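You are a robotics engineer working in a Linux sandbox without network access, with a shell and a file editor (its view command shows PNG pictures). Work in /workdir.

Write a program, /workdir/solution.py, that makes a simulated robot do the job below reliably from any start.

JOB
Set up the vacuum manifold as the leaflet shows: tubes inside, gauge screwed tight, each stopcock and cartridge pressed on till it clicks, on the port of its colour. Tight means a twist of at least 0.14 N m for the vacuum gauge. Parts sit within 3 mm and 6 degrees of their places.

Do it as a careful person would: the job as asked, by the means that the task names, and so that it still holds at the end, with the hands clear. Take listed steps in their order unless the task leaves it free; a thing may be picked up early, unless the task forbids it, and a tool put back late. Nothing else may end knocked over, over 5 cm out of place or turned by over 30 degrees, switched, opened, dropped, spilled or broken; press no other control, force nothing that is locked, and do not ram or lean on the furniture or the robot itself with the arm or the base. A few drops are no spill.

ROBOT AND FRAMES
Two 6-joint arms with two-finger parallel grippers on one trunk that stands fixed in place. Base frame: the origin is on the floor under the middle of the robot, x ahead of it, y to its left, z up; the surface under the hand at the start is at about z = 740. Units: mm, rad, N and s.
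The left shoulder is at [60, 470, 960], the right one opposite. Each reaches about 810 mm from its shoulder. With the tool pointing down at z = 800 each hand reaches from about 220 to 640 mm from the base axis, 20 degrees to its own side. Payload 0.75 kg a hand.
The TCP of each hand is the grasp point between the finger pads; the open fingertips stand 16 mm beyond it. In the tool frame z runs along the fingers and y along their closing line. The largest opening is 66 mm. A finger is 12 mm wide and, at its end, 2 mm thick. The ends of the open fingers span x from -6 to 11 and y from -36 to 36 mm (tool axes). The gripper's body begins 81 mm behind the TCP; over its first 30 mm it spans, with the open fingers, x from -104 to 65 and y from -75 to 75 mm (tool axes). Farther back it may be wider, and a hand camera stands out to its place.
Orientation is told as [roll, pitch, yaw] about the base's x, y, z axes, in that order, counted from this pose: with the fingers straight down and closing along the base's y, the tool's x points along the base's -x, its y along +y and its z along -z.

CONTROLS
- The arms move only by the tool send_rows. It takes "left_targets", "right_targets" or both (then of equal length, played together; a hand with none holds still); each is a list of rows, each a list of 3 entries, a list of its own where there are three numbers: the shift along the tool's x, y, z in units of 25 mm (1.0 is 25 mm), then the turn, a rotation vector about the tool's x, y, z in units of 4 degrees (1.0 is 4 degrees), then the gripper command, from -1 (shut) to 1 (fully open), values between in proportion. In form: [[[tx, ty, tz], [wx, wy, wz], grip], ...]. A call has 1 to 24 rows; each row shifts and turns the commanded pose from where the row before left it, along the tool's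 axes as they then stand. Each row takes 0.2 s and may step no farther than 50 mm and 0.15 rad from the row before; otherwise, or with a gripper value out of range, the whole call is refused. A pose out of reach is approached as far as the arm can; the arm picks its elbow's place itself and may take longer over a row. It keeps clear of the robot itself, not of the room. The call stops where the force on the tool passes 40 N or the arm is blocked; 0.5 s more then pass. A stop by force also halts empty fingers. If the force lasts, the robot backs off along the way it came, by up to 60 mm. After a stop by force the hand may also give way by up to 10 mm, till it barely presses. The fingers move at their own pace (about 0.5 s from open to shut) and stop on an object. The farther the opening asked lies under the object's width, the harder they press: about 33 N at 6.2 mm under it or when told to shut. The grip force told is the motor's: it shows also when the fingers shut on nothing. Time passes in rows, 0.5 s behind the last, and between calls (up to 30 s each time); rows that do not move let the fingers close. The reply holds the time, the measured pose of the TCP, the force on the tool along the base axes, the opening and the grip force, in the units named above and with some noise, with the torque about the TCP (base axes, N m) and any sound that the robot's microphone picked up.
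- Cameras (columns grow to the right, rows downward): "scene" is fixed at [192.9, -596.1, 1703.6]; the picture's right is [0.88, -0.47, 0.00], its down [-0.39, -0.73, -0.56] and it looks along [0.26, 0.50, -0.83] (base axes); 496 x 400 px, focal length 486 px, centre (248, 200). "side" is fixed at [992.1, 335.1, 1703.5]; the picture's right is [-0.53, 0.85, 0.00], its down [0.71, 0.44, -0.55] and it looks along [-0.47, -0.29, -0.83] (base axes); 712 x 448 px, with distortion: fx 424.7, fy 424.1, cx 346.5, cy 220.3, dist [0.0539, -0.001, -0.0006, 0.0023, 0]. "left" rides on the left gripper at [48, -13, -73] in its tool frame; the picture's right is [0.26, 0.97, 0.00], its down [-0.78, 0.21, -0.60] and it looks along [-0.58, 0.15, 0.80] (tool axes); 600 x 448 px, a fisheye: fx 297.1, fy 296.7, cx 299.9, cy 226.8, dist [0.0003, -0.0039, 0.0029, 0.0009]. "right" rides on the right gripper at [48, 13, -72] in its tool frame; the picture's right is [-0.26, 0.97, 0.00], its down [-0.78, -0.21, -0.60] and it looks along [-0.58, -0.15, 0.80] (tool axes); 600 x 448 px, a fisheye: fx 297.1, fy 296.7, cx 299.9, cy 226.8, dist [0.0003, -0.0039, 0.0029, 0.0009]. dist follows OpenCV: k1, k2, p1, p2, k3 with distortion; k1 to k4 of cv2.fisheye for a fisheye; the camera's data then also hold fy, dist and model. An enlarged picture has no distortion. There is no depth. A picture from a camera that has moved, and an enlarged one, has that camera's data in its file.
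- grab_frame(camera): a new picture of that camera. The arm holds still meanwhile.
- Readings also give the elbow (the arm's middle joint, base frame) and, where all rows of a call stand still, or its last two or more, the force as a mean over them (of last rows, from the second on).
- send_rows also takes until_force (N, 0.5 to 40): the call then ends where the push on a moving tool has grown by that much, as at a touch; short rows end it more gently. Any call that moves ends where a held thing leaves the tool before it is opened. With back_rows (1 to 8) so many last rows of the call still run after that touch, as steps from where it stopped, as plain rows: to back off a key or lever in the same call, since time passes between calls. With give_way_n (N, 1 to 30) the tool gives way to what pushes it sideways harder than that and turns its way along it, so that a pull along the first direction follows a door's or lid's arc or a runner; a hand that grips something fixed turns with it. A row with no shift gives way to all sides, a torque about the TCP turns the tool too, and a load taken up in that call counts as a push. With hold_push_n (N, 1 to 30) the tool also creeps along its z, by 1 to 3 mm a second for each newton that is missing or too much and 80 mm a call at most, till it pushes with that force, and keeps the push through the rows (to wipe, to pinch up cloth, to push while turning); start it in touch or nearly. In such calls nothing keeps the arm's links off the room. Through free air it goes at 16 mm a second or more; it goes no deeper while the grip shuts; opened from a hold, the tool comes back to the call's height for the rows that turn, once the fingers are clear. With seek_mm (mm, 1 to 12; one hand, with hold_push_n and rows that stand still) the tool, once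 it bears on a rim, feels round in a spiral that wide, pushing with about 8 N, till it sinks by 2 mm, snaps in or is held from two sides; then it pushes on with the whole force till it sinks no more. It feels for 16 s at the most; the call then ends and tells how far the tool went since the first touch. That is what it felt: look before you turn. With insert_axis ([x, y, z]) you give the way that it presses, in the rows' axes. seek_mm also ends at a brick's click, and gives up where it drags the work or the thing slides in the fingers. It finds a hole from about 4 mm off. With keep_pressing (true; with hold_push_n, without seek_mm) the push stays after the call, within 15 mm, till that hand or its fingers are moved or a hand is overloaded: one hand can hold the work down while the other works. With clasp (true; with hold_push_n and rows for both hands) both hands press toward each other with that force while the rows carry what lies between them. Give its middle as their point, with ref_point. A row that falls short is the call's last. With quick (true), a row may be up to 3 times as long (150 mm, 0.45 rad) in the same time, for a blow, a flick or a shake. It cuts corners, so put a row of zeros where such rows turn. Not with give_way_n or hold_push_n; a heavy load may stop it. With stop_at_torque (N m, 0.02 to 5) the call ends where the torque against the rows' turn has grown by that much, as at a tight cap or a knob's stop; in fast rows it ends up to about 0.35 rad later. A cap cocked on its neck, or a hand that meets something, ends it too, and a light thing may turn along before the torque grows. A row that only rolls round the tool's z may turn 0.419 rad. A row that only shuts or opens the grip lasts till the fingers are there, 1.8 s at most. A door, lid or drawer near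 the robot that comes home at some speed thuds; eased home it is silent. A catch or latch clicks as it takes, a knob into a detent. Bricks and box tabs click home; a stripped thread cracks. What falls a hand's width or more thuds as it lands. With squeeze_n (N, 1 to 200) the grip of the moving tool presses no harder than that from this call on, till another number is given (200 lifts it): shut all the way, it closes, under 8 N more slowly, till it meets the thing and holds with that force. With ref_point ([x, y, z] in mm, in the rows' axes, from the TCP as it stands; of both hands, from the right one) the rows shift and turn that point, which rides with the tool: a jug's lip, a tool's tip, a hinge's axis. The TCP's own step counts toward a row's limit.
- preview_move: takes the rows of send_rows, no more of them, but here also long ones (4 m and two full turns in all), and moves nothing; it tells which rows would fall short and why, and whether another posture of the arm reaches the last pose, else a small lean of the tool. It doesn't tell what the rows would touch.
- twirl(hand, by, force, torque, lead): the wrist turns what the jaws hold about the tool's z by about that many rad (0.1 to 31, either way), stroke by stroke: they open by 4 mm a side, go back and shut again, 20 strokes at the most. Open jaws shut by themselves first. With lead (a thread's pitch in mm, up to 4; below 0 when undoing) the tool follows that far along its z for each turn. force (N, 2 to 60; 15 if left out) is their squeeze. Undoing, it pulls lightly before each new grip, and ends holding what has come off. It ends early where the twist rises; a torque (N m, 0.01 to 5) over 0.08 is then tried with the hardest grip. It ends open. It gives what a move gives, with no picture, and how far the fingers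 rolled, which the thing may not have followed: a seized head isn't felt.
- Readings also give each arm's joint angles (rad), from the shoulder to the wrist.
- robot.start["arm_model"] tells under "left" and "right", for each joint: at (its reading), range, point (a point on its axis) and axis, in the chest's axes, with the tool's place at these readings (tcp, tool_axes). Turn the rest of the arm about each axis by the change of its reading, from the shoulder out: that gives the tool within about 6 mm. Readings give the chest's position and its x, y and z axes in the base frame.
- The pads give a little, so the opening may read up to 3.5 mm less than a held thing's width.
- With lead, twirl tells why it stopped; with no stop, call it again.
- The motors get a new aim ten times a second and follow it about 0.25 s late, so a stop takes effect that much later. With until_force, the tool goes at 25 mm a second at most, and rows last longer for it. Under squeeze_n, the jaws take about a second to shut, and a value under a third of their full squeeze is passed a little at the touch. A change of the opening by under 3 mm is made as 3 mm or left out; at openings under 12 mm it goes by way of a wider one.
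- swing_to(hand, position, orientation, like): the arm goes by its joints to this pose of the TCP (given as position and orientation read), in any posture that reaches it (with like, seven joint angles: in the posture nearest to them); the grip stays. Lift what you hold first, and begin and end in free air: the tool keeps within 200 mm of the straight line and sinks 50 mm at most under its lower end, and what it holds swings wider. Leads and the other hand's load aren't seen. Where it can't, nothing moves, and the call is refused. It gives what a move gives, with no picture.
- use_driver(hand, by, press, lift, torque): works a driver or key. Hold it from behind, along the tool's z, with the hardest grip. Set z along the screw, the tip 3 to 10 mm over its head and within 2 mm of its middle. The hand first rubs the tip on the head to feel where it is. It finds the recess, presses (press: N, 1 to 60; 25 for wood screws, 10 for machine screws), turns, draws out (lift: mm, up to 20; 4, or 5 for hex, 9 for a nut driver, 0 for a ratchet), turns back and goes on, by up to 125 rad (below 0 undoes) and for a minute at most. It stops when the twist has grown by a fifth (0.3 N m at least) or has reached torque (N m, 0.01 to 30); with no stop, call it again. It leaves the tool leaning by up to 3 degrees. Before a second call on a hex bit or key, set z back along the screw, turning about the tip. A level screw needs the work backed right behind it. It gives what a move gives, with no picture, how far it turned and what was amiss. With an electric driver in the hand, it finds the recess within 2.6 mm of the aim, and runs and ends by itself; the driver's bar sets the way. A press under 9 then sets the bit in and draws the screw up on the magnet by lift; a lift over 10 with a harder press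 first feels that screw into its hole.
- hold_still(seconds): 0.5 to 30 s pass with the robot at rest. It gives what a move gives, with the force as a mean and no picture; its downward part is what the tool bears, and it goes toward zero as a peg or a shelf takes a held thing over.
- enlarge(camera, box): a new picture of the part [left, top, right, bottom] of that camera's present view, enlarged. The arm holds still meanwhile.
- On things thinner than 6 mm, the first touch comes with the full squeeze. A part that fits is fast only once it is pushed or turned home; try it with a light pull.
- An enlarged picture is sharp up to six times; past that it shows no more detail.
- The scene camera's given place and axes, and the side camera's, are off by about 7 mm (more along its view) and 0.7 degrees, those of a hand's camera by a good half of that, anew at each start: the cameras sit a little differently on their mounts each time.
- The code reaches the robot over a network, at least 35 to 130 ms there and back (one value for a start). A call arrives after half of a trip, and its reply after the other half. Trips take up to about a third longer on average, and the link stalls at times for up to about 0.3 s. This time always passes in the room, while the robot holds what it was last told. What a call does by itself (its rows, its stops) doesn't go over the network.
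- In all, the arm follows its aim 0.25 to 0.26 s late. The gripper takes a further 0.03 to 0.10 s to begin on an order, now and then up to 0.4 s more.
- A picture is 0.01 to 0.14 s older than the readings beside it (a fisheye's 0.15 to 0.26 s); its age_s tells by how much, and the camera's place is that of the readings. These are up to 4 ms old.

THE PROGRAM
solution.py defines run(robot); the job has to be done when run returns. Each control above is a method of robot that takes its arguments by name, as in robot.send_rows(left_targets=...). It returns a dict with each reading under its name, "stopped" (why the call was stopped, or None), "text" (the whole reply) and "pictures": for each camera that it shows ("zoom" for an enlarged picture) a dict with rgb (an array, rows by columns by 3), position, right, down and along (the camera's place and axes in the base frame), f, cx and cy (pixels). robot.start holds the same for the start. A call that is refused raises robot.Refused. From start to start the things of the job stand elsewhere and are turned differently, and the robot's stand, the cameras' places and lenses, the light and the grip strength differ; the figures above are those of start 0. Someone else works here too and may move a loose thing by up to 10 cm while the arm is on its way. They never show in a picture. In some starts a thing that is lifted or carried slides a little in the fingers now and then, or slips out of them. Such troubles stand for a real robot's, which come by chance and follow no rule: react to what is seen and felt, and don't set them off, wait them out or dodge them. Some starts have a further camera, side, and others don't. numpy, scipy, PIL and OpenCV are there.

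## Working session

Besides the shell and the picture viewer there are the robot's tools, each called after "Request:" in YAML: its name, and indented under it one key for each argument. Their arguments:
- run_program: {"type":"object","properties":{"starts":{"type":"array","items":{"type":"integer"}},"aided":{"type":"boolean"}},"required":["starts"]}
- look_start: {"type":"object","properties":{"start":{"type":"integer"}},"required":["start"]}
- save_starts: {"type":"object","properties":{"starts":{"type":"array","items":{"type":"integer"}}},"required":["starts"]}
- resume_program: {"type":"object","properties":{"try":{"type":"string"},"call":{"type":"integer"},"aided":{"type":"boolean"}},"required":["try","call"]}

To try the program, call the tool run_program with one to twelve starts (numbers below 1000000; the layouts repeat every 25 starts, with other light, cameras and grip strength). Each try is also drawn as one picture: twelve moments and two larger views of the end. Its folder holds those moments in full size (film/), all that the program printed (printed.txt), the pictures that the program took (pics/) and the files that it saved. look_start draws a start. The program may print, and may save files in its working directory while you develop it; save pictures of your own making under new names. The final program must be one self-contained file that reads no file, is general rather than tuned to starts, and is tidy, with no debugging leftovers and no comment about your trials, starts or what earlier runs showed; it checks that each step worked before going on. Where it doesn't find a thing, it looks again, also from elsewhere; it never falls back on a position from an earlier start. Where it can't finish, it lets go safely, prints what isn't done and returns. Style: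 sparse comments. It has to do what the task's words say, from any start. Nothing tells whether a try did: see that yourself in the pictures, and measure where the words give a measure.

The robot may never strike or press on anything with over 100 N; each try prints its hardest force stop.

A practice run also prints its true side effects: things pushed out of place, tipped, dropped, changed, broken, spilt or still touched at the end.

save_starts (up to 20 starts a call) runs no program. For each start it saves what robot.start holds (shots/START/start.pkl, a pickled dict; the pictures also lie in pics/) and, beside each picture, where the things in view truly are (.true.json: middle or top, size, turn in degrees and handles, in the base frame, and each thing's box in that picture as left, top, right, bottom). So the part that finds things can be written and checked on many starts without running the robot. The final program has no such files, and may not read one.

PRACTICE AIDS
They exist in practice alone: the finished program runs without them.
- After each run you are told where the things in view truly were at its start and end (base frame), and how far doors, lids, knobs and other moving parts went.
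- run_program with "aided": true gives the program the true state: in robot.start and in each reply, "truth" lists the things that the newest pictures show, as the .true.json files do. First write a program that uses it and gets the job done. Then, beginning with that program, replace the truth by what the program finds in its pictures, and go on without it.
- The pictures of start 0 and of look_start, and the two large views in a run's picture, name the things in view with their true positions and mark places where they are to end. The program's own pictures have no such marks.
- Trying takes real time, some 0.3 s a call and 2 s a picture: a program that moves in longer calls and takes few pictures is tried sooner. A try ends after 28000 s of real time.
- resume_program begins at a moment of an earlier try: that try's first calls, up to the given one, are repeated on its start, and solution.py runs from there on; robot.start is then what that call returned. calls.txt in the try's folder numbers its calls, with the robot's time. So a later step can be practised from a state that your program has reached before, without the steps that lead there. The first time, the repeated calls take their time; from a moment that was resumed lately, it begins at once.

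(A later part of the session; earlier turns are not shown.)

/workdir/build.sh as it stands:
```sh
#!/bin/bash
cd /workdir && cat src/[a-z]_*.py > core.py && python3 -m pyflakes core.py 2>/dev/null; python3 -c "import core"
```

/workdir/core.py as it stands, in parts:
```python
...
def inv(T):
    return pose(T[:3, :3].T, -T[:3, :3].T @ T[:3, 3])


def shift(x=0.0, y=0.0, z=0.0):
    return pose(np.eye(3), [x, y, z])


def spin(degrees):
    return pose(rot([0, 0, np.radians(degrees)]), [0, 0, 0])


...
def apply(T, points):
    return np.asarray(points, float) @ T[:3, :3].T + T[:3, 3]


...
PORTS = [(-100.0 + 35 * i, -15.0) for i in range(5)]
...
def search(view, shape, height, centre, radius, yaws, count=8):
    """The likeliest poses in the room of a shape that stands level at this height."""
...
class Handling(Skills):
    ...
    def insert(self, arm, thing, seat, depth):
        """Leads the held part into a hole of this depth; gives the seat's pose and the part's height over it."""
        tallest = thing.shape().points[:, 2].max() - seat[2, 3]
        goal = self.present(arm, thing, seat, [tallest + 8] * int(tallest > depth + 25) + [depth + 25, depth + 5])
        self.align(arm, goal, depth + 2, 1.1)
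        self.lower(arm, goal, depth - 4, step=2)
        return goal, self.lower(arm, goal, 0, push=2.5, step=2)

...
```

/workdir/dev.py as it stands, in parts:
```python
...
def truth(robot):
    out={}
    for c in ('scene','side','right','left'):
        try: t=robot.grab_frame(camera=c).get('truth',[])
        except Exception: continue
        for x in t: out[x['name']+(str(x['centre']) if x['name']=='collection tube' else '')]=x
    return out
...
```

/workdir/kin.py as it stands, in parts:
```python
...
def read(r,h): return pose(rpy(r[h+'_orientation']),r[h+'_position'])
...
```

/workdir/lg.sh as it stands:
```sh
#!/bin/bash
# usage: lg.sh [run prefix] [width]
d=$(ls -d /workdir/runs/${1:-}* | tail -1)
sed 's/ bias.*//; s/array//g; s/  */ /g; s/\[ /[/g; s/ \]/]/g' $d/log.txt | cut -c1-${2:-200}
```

Request:
run_program:
  starts: [139,133,146,152]
  aided: true

```text
start 139: the program ran to its end; ended at 1761 s after 873 calls; force stops 0; side effects: none; picture: runs/067_start139/film.png
truly, at the start (base frame, mm): manifold tank middle [498.0, 0.0, 793.0], turned -87.0 degrees; tube carrier middle [403.0, 314.0, 786.0], turned -114.0 degrees; manifold lid middle [628.0, 343.0, 763.0], turned -89.0 degrees; collection tube middle [656.0, -163.0, 787.0], turned -97.0 degrees; collection tube middle [652.0, -203.0, 787.0], turned -97.0 degrees; collection tube middle [647.0, -243.0, 787.0], turned -97.0 degrees; collection tube middle [643.0, -283.0, 787.0], turned -97.0 degrees; collection tube middle [638.0, -322.0, 787.0], turned -97.0 degrees; red stopcock middle [356.0, -253.0, 764.0], turned -68.0 degrees; red cartridge middle [558.0, -309.0, 782.0], turned -97.0 degrees; yellow stopcock middle [386.0, -327.0, 764.0], turned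 -68.0 degrees; yellow cartridge middle [572.0, -190.0, 782.0], turned -97.0 degrees; green stopcock middle [326.0, -179.0, 764.0], turned -68.0 degrees; green cartridge middle [553.0, -349.0, 782.0], turned -97.0 degrees; blue stopcock middle [341.0, -216.0, 764.0], turned -68.0 degrees; blue cartridge middle [563.0, -270.0, 782.0], turned -97.0 degrees
truly, at the end (base frame, mm): manifold tank middle [309.0, 9.0, 793.0], turned -85.0 degrees; tube carrier middle [309.0, 9.0, 794.0], turned -85.0 degrees; manifold lid middle [310.0, 8.0, 855.0], turned -85.0 degrees; collection tube middle [286.0, 107.0, 794.0], turned -7.0 degrees; red stopcock middle [286.0, 104.0, 887.0], turned -86.0 degrees; red cartridge middle [286.0, 106.0, 933.0], turned -115.0 degrees; yellow stopcock middle [289.0, 70.0, 887.0], turned -87.0 degrees; yellow cartridge middle [290.0, 71.0, 933.0], turned -102.0 degrees; green stopcock middle [293.0, 35.0, 887.0], turned -84.0 degrees; green cartridge middle [292.0, 36.0, 933.0], turned -25.0 degrees; blue stopcock middle [296.0, 0.0, 887.0], turned -85.0 degrees; blue cartridge middle [295.0, 2.0, 933.0], turned -64.0 degrees; purple stopcock middle [299.0, -35.0, 887.0], turned -86.0 degrees; purple cartridge middle [299.0, -33.0, 933.0], turned -54.0 degrees; vacuum gauge middle [304.0, -93.0, 891.0], turned 121.0 degrees; valve holder middle [365.0, -283.0, 748.0], turned -68.0 degrees
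Trying again: fake knock
Trying again: fake knock
Trying again: fake knock
Trying again: fake knock
Trying again: fake knock
Trying again: fake knock
Trying again: fake knock
JUDGE ('BAD', 1, ['2 tubes seen']) worst 2.2 mm 2 deg yaws [-1.0, -2.0, 1.0, 0.0, -1.0] calls 873

start 133: the program ran to its end; ended at 1848 s after 860 calls; force stops 0; side effects: none; picture: runs/067_start133/film.png
truly, at the start (base frame, mm): manifold tank middle [509.0, 68.0, 793.0], turned -61.0 degrees; tube carrier middle [480.0, 378.0, 786.0], turned -87.0 degrees; manifold lid middle [626.0, 365.0, 763.0], turned -91.0 degrees; collection tube middle [662.0, -187.0, 787.0], turned -94.0 degrees; collection tube middle [659.0, -227.0, 787.0], turned -94.0 degrees; collection tube middle [656.0, -267.0, 787.0], turned -94.0 degrees; collection tube middle [653.0, -307.0, 787.0], turned -94.0 degrees; collection tube middle [650.0, -347.0, 787.0], turned -94.0 degrees; red stopcock middle [424.0, -201.0, 764.0], turned -96.0 degrees; red cartridge middle [573.0, -328.0, 782.0], turned -81.0 degrees; yellow stopcock middle [416.0, -281.0, 764.0], turned -96.0 degrees; yellow cartridge middle [554.0, -209.0, 782.0], turned -81.0 degrees; green stopcock middle [433.0, -122.0, 764.0], turned -96.0 degrees; green cartridge middle [580.0, -367.0, 782.0], turned -81.0 degrees; blue stopcock middle [429.0, -162.0, 764.0], turned -96.0 degrees; blue cartridge middle [567.0, -288.0, 782.0], turned -81.0 degrees
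truly, at the end (base frame, mm): manifold tank middle [307.0, 31.0, 793.0], turned -84.0 degrees; tube carrier middle [306.0, 31.0, 794.0], turned -84.0 degrees; manifold lid middle [306.0, 30.0, 855.0], turned -84.0 degrees; collection tube middle [282.0, 130.0, 794.0], turned -36.0 degrees; red stopcock middle [281.0, 126.0, 887.0], turned -84.0 degrees; red cartridge middle [281.0, 128.0, 933.0], turned -113.0 degrees; yellow stopcock middle [285.0, 92.0, 887.0], turned -84.0 degrees; yellow cartridge middle [285.0, 93.0, 933.0], turned 5.0 degrees; green stopcock middle [288.0, 57.0, 887.0], turned -85.0 degrees; green cartridge middle [288.0, 58.0, 933.0], turned -24.0 degrees; blue stopcock middle [292.0, 22.0, 887.0], turned -84.0 degrees; blue cartridge middle [292.0, 24.0, 933.0], turned -62.0 degrees; purple stopcock middle [295.0, -13.0, 887.0], turned -85.0 degrees; purple cartridge middle [295.0, -11.0, 933.0], turned -13.0 degrees; vacuum gauge middle [301.0, -71.0, 891.0], turned 85.0 degrees; valve holder middle [418.0, -232.0, 748.0], turned -96.0 degrees
Trying again: fake knock
Trying again: fake knock
Trying again: fake knock
Trying again: fake knock
Trying again: fake knock
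Trying again: fake knock
JUDGE ('BAD', 1, ['2 tubes seen']) worst 1.8 mm 1 deg yaws [0.0, 0.0, -1.0, 0.0, -1.0] calls 860

start 146: the program ran to its end; ended at 1775 s after 842 calls; force stops 0; side effects: none; picture: runs/067_start146/film.png
truly, at the start (base frame, mm): manifold tank middle [478.0, 69.0, 793.0], turned -75.0 degrees; tube carrier middle [443.0, 374.0, 786.0], turned -88.0 degrees; manifold lid middle [629.0, 363.0, 763.0], turned -88.0 degrees; collection tube middle [693.0, -248.0, 787.0], turned -108.0 degrees; collection tube middle [680.0, -286.0, 787.0], turned -108.0 degrees; collection tube middle [668.0, -324.0, 787.0], turned -108.0 degrees; collection tube middle [655.0, -362.0, 787.0], turned -108.0 degrees; collection tube middle [642.0, -400.0, 787.0], turned -108.0 degrees; red stopcock middle [400.0, -282.0, 764.0], turned -104.0 degrees; red cartridge middle [569.0, -275.0, 782.0], turned -92.0 degrees; yellow stopcock middle [381.0, -360.0, 764.0], turned -104.0 degrees; yellow cartridge middle [574.0, -155.0, 782.0], turned -92.0 degrees; green stopcock middle [418.0, -204.0, 764.0], turned -104.0 degrees; green cartridge middle [568.0, -315.0, 782.0], turned -92.0 degrees; blue stopcock middle [409.0, -243.0, 764.0], turned -104.0 degrees; blue cartridge middle [571.0, -235.0, 782.0], turned -92.0 degrees
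truly, at the end (base frame, mm): manifold tank middle [331.0, 21.0, 793.0], turned -75.0 degrees; tube carrier middle [331.0, 20.0, 794.0], turned -75.0 degrees; manifold lid middle [331.0, 20.0, 855.0], turned -75.0 degrees; collection tube middle [289.0, 113.0, 794.0], turned -33.0 degrees; red stopcock middle [291.0, 111.0, 887.0], turned -75.0 degrees; red cartridge middle [291.0, 113.0, 933.0], turned -115.0 degrees; yellow stopcock middle [300.0, 77.0, 887.0], turned -75.0 degrees; yellow cartridge middle [299.0, 79.0, 933.0], turned -104.0 degrees; green stopcock middle [309.0, 43.0, 887.0], turned -75.0 degrees; green cartridge middle [308.0, 45.0, 933.0], turned -77.0 degrees; blue stopcock middle [318.0, 9.0, 887.0], turned -75.0 degrees; blue cartridge middle [317.0, 11.0, 933.0], turned -64.0 degrees; purple stopcock middle [327.0, -24.0, 887.0], turned -75.0 degrees; purple cartridge middle [327.0, -23.0, 933.0], turned -55.0 degrees; vacuum gauge middle [342.0, -81.0, 891.0], turned 95.0 degrees; valve holder middle [389.0, -312.0, 748.0], turned -103.0 degrees
Trying again: fake knock
Trying again: fake knock
Trying again: fake knock
Trying again: fake knock
Trying again: fake knock
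Trying again: fake knock
Trying again: fake knock
JUDGE ('BAD', 1, ['1 tubes seen']) worst 1.8 mm 1 deg yaws [0.0, 0.0, 0.0, 0.0, 0.0] calls 842

start 152: the program ran to its end; ended at 1693 s after 796 calls; force stops 0; side effects: none; picture: runs/067_start152/film.png
truly, at the start (base frame, mm): manifold tank middle [473.0, 26.0, 793.0], turned -81.0 degrees; tube carrier middle [389.0, 352.0, 786.0], turned -68.0 degrees; manifold lid middle [635.0, 360.0, 763.0], turned -90.0 degrees; collection tube middle [690.0, -227.0, 787.0], turned -101.0 degrees; collection tube middle [682.0, -266.0, 787.0], turned -101.0 degrees; collection tube middle [674.0, -306.0, 787.0], turned -101.0 degrees; collection tube middle [666.0, -345.0, 787.0], turned -101.0 degrees; collection tube middle [658.0, -384.0, 787.0], turned -101.0 degrees; red stopcock middle [396.0, -243.0, 764.0], turned -79.0 degrees; red cartridge middle [575.0, -374.0, 782.0], turned -85.0 degrees; yellow stopcock middle [411.0, -321.0, 764.0], turned -79.0 degrees; yellow cartridge middle [566.0, -255.0, 782.0], turned -85.0 degrees; green stopcock middle [381.0, -164.0, 764.0], turned -79.0 degrees; green cartridge middle [579.0, -414.0, 782.0], turned -85.0 degrees; blue stopcock middle [388.0, -204.0, 764.0], turned -79.0 degrees; blue cartridge middle [572.0, -334.0, 782.0], turned -85.0 degrees
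truly, at the end (base frame, mm): manifold tank middle [359.0, 32.0, 793.0], turned -60.0 degrees; tube carrier middle [359.0, 33.0, 794.0], turned -60.0 degrees; manifold lid middle [360.0, 32.0, 855.0], turned -60.0 degrees; collection tube middle [367.0, -10.0, 794.0], turned 12.0 degrees; collection tube middle [349.0, 21.0, 794.0], turned -89.0 degrees; collection tube middle [314.0, 81.0, 794.0], turned -89.0 degrees; collection tube middle [296.0, 112.0, 794.0], turned 42.0 degrees; red stopcock middle [298.0, 109.0, 887.0], turned -61.0 degrees; red cartridge middle [297.0, 111.0, 933.0], turned -109.0 degrees; yellow stopcock middle [315.0, 79.0, 887.0], turned -62.0 degrees; yellow cartridge middle [315.0, 81.0, 933.0], turned 18.0 degrees; green stopcock middle [333.0, 49.0, 887.0], turned -60.0 degrees; green cartridge middle [332.0, 51.0, 933.0], turned 18.0 degrees; blue stopcock middle [351.0, 19.0, 887.0], turned -60.0 degrees; blue cartridge middle [351.0, 19.0, 933.0], turned -49.0 degrees; purple stopcock middle [368.0, -12.0, 887.0], turned -60.0 degrees
Trying again: fake knock
Trying again: fake knock
Trying again: fake knock
Trying again: fake knock
Trying again: fake knock
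Trying again: fake knock
JUDGE ('BAD', 3, ['4 tubes seen', 'collection tube[34', 'collection tube[36']) worst 35.4 mm 2 deg yaws [-1.0, -2.0, 0.0, 0.0, 0.0] calls 796
```

```bash
cd /workdir && python3 - <<'EOF'
import json,glob,re,numpy as np,sys
sys.path.insert(0,'/workdir')
from core import *
for d in sorted(glob.glob('runs/06[67]_*')):
    log=open(d+'/log.txt').read()
    n0=int(re.search(r'\[(\d+)\] ===== put_lid',log)[1]); n1=int(re.search(r'\[(\d+)\] ===== centre_carrier',log)[1])
    best=None
    for l in open(d+'/truth.txt'):
        n,t=json.loads(l)
        if n1<=n<=n0:
            tb=[x for x in t if x['name']=='collection tube']; k=[x for x in t if x['name']=='manifold tank']
            if len(tb)==5 and k: best=(tb,k[0])
    if best:
        tb,k=best; T=inv(shift(*k['centre'][:2],740)@spin(k['yaw']))
        p=np.array(sorted([apply(T,x['centre']).round(0).tolist() for x in tb])); print(d[5:],(p-[(*q,54) for q in PORTS]).round(0).tolist())
    else: print(d,'n/a')
EOF
for s in 139 133 146 152; do ./lg.sh 067_start$s 150 | awk '/===== put_cock:0/{f=1} f' | grep -A4 "took" | grep "travel\|measure" | sed 's/miss.*str/str/; s/measure right lid.*sc /sc /; s/d \[.*//' | paste - - | awk '{print $8,$12}' | tr '\n' ';'; echo; done; grep -c "measure right lid FAIL" runs/06[67]*/log.txt
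```

```text
066_start127 [[0.0, 0.0, 0.0], [1.0, 0.0, 0.0], [-1.0, 1.0, 0.0], [0.0, 1.0, 0.0], [0.0, 2.0, 0.0]]
066_start139 [[-1.0, 1.0, 0.0], [0.0, 2.0, 0.0], [0.0, 1.0, 0.0], [0.0, 1.0, 0.0], [-1.0, 1.0, 0.0]]
066_start145 [[-1.0, -2.0, 0.0], [0.0, -1.0, 0.0], [0.0, -1.0, 0.0], [0.0, -1.0, 0.0], [-1.0, 1.0, 0.0]]
066_start158 [[1.0, 0.0, 0.0], [2.0, -1.0, 0.0], [2.0, 0.0, 0.0], [2.0, 1.0, 0.0], [1.0, 1.0, 1.0]]
067_start133 [[0.0, 0.0, 0.0], [1.0, -1.0, 0.0], [0.0, 0.0, 0.0], [0.0, 0.0, 0.0], [1.0, 0.0, 0.0]]
067_start139 [[0.0, 2.0, 0.0], [0.0, 2.0, 0.0], [0.0, 2.0, 0.0], [0.0, 2.0, 0.0], [0.0, 1.0, 0.0]]
067_start146 [[0.0, -2.0, 0.0], [1.0, -1.0, 0.0], [2.0, 0.0, 1.0], [1.0, 0.0, 0.0], [1.0, 0.0, 0.0]]
067_start152 [[-1.0, 0.0, 0.0], [0.0, 1.0, 0.0], [-1.0, 1.0, 0.0], [-1.0, 0.0, 1.0], [0.0, 0.0, 1.0]]
539 travel;[598] 34.7;[633] -0.2;[668] -37.;[703] 103.5;[732] 70.1;[759] 74.3;[790] -0.5;[845] -35.4; ;
555 travel;[634] 15.9;[675] -19.1;[706] 120.1;[734] 84.5;[763] -14.5;[795] 15.5;[833] -19.4; ;
550 travel;[591] 43.3;[617] 9.;[652] -25.7;[685] 109.1;[712] 76.8;[739] 109.6;[817] -25.4; ;
570 travel;[544] 44.7;[571] 13.9;[605] -16.9;[636] 104.6;[666] 74.;[693] 15.7;[724] 13.1;[770] -17.3; ;
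runs/066_start127/log.txt:0
runs/066_start139/log.txt:5
runs/066_start145/log.txt:0
runs/066_start158/log.txt:0
runs/067_start133/log.txt:0
runs/067_start139/log.txt:0
runs/067_start146/log.txt:0
runs/067_start152/log.txt:0
```

```bash
cd /workdir && ./lg.sh 067_start152 150 | awk '/===== put_cartridge:1/{f=1} /===== put_cartridge:2/{f=0} f' | tail -28; for s in 139 133 146 152; do ./lg.sh 067_start$s 150 | awk '/===== put_cock:0/{f=1} f' | grep -o "str [0-9]*" | sort -k2 -n | tail -3 | tr '\n' ' '; done; grep -h "inspect tube carrier" runs/06[67]*/log.txt | sed 's/.*carrier \(.*\) sh.*/\1/' | sort | uniq -c
```

```text
[656] measure right cartridge rack (([568.3, -340.4, 740.]), -86.0, 'lean 0.2') sc 0.94 sh 0.85 n 579 d [0.6 0.3 0.2] [-0. -0.2 0.] 0.2s
[657] travel right [557.2 -257.7 850.3] miss [-1.1 1.9 -1.6] 0.4 deg gap 65.7 str 487 q5 0.85
[658] measure right cartridge rack (([568.4, -339.8, 740.3]), -86.0, 'lean 0.1') sc 0.94 sh 0.68 n 532 d [-0.3 0.2 0.4] [0. -0.1 0.] 0.2s
[659] slide right [557.4 -257.3 846.6] miss [-0.1 -0.2 -1.3] 0.2 deg gap 31.9 str 487 q5 0.83
[660] slide right [557.4 -257.3 810.6] miss [0. -1. -1.4] 0.3 deg gap 31.9 str 484 q5 0.77
[661] measure right cartridge rack (([568.5, -340.3, 740.2]), -86.1, 'lean 0.3') sc 0.92 sh 0.40 n 317 d [0.3 0.2 0.2] [-0.1 -0.3 -0.1] 0.2s
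[662] jaws [('right', 0.0, 14.8, 32.0, ([557.4, -258.3, 808.9]))]
[663] slide right [557.4 -258.3 843.5] miss [-1. -0.2 0.2] 0.3 deg gap 14.8 str 487 q5 0.84
[664] inspect cartridge True sc 0.92 sh 0.71 n 107 pinch [-0.5 0.1 10.] tip d [0.2 0.7 -0.8] rot [-0.5 0. 0.3] lean 0.3 gap 14.8 0.1s
[664] took ('cartridge', 0) 3.3s
[666] travel right [313.9 74. 1042.2] miss [-0.6 -0.9 1.8] 0.2 deg gap 14.8 str 568 q5 1.16
[667] inspect cartridge True sc 0.95 sh 0.71 n 109 pinch [-0.4 0.2 9.9] tip d [0. 0.1 -0.1] rot [-0. -0.1 0.] lean 0.1 gap 14.8 0.1s
[668] measure right lid (([359.9, 29.7, 831.8]), -60.6, 'lean 0.0') sc 0.91 sh 0.76 n 499 d [0.3 0.1 0.] [-0. -0. 0.2] 1.3s
[669] slide right [314. 73.8 993.3] miss [1.5 -0.3 -0.3] 0.5 deg gap 14.8 str 548 q5 0.99
[670] inspect cartridge True sc 0.96 sh 0.71 n 110 pinch [-0.4 0.2 9.9] tip d [0. -0.1 -0.1] rot [0.1 0. -0.1] lean 0.3 gap 14.8 0.1s
[671] measure right lid (([359.8, 29.5, 832.4]), -60.6, 'lean 0.0') sc 0.93 sh 0.63 n 501 d [0.5 -0.2 0.5] [-0. -0. 0.2] 0.3s
[672] slide right [314. 73.7 973.7] miss [1.1 -0.1 0.4] 0.2 deg gap 14.8 str 540 q5 0.94
[673] inspect cartridge True sc 0.97 sh 0.71 n 111 pinch [-0.4 0.1 9.9] tip d [0. -0. 0.] rot [0. 0. -0.] lean 0.1 gap 14.8 0.1s
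[674] measure right lid (([359.7, 29.8, 832.]), -60.6, 'lean 0.1') sc 0.91 sh 0.59 n 468 d [0.2 -0.1 0.1] [-0. 0.1 0.2] 1.2s
[675] slide right [313.9 73.7 970.5] miss [-0.4 0.2 -0.9] 0.3 deg gap 14.8 str 539 q5 0.93
[676] lower to 5.0 push 0 got [1.1 0.6 7.8] [0.1 -0.3 0.1] F [2.7 4. 2.1] gap 14.8
[677] lower to 0 push 2.5 got [0.7 1.2 3.7] [0.3 -0.3 0.] F [-4.1 -5.7 0.] gap 14.8
[678] >> send_rows None | heard: snap
[678] press True h -0.1 [1.3 3.1 0.7]
[679] inspect cartridge True sc 0.97 sh 0.66 n 106 pinch [-0.4 0. 9.8] tip d [0.2 -0.5 -0.3] rot [0.4 0.3 -0.2] lean 0.5 gap 14.4 0.1s
[680] jaws [('right', 0.0, 14.4, 31.5, ([313.2, 73.6, 959.4]))]
[681] jaws [('right', 34, 33.4, 0.0, ([313.2, 73.4, 958.9]))]
[682] checkpoint put_cartridge1
str 574 str 576 str 577 str 583 str 583 str 585 str 587 str 588 str 589 str 572 str 572 str 573       1 True sc 0.78
      2 True sc 0.79
      2 True sc 0.81
      3 True sc 0.82
      7 True sc 0.83
      2 True sc 0.84
      5 True sc 0.85
      3 True sc 0.86
      4 True sc 0.87
      2 True sc 0.88
      1 True sc 0.89
      3 True sc 0.90
      3 True sc 0.91
      1 True sc 0.92
```

```bash
cd /workdir && ./build.sh && cp core.py solution.py && rm -rf tmp/src_v12 && cp -r src tmp/src_v12 && cp core.py tmp/final_068.py && md5sum solution.py && awk 'length>120' solution.py | wc -l && grep -n "open(\|pickle\|truth\|print(" solution.py | cut -c1-130; grep -n "#" solution.py | grep -v "# -----" | cut -c1-150; rm -rf runs/06[0-5]*/pics runs/06[0-5]*/pk
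```

```text
a9a4424d3ff76dc562ea42556e30e02e  solution.py
0
2001:                print('Trying again:', failure)
2040:            print(f'Stopped: {failure}. Not done:', ', '.join(name for name, *_ in steps[i:]))
2043:    print('The manifold is set up.')
233:# Cuts through a finger: z, least and greatest x, inner and outer y beyond half the opening.
558:AXES = np.eye(3)[[2, 1, 1, 0, 1, 0]]  # with the arm stretched out along x
559:STIFFNESS = np.array([90, 122, 230, 43, 80, 20.0])  # N m / rad
560:FRICTION = np.array([3.2, 1.1, 6.2, 2.3, 4.2, 2.6]) / 1000  # rad
561:SHOULDER_FRICTION = 39.5e-6  # rad more for each mm of reach
562:SAG = 6.0  # N at the wrist that the motors leave to the joints' springs
564:PINCH = 12.0  # the fingers bear on a thing this far beyond the TCP
807:        self.part = None  # the part that is out of its rack and not yet in its place
1225:ASIDE = [(0, 0), (0, 0), (0, 1), (0, -1), (1, 0), (-1, 0)]  # offsets of the aim from try to try
1305:            # The carrier can also spin on its round knob.
1465:THREAD_TOP = -4.6  # the gauge's foot under the port's top as the thread begins
1467:SOCKET = 9.0  # how deep a stopcock or a cartridge sits
1469:TIGHT = 0.27  # N m as read, of which up to 0.1 is the wrist's friction
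1540:            # Near full stretch the joints' friction reads as a large force.
1546:            # The two hands may still disagree a little on where the tank is.
1669:        # The picture is least sure of the distance, so that is taken from the heights over the table.
1904:            # A stopcock cannot be turned once it has clicked.
```

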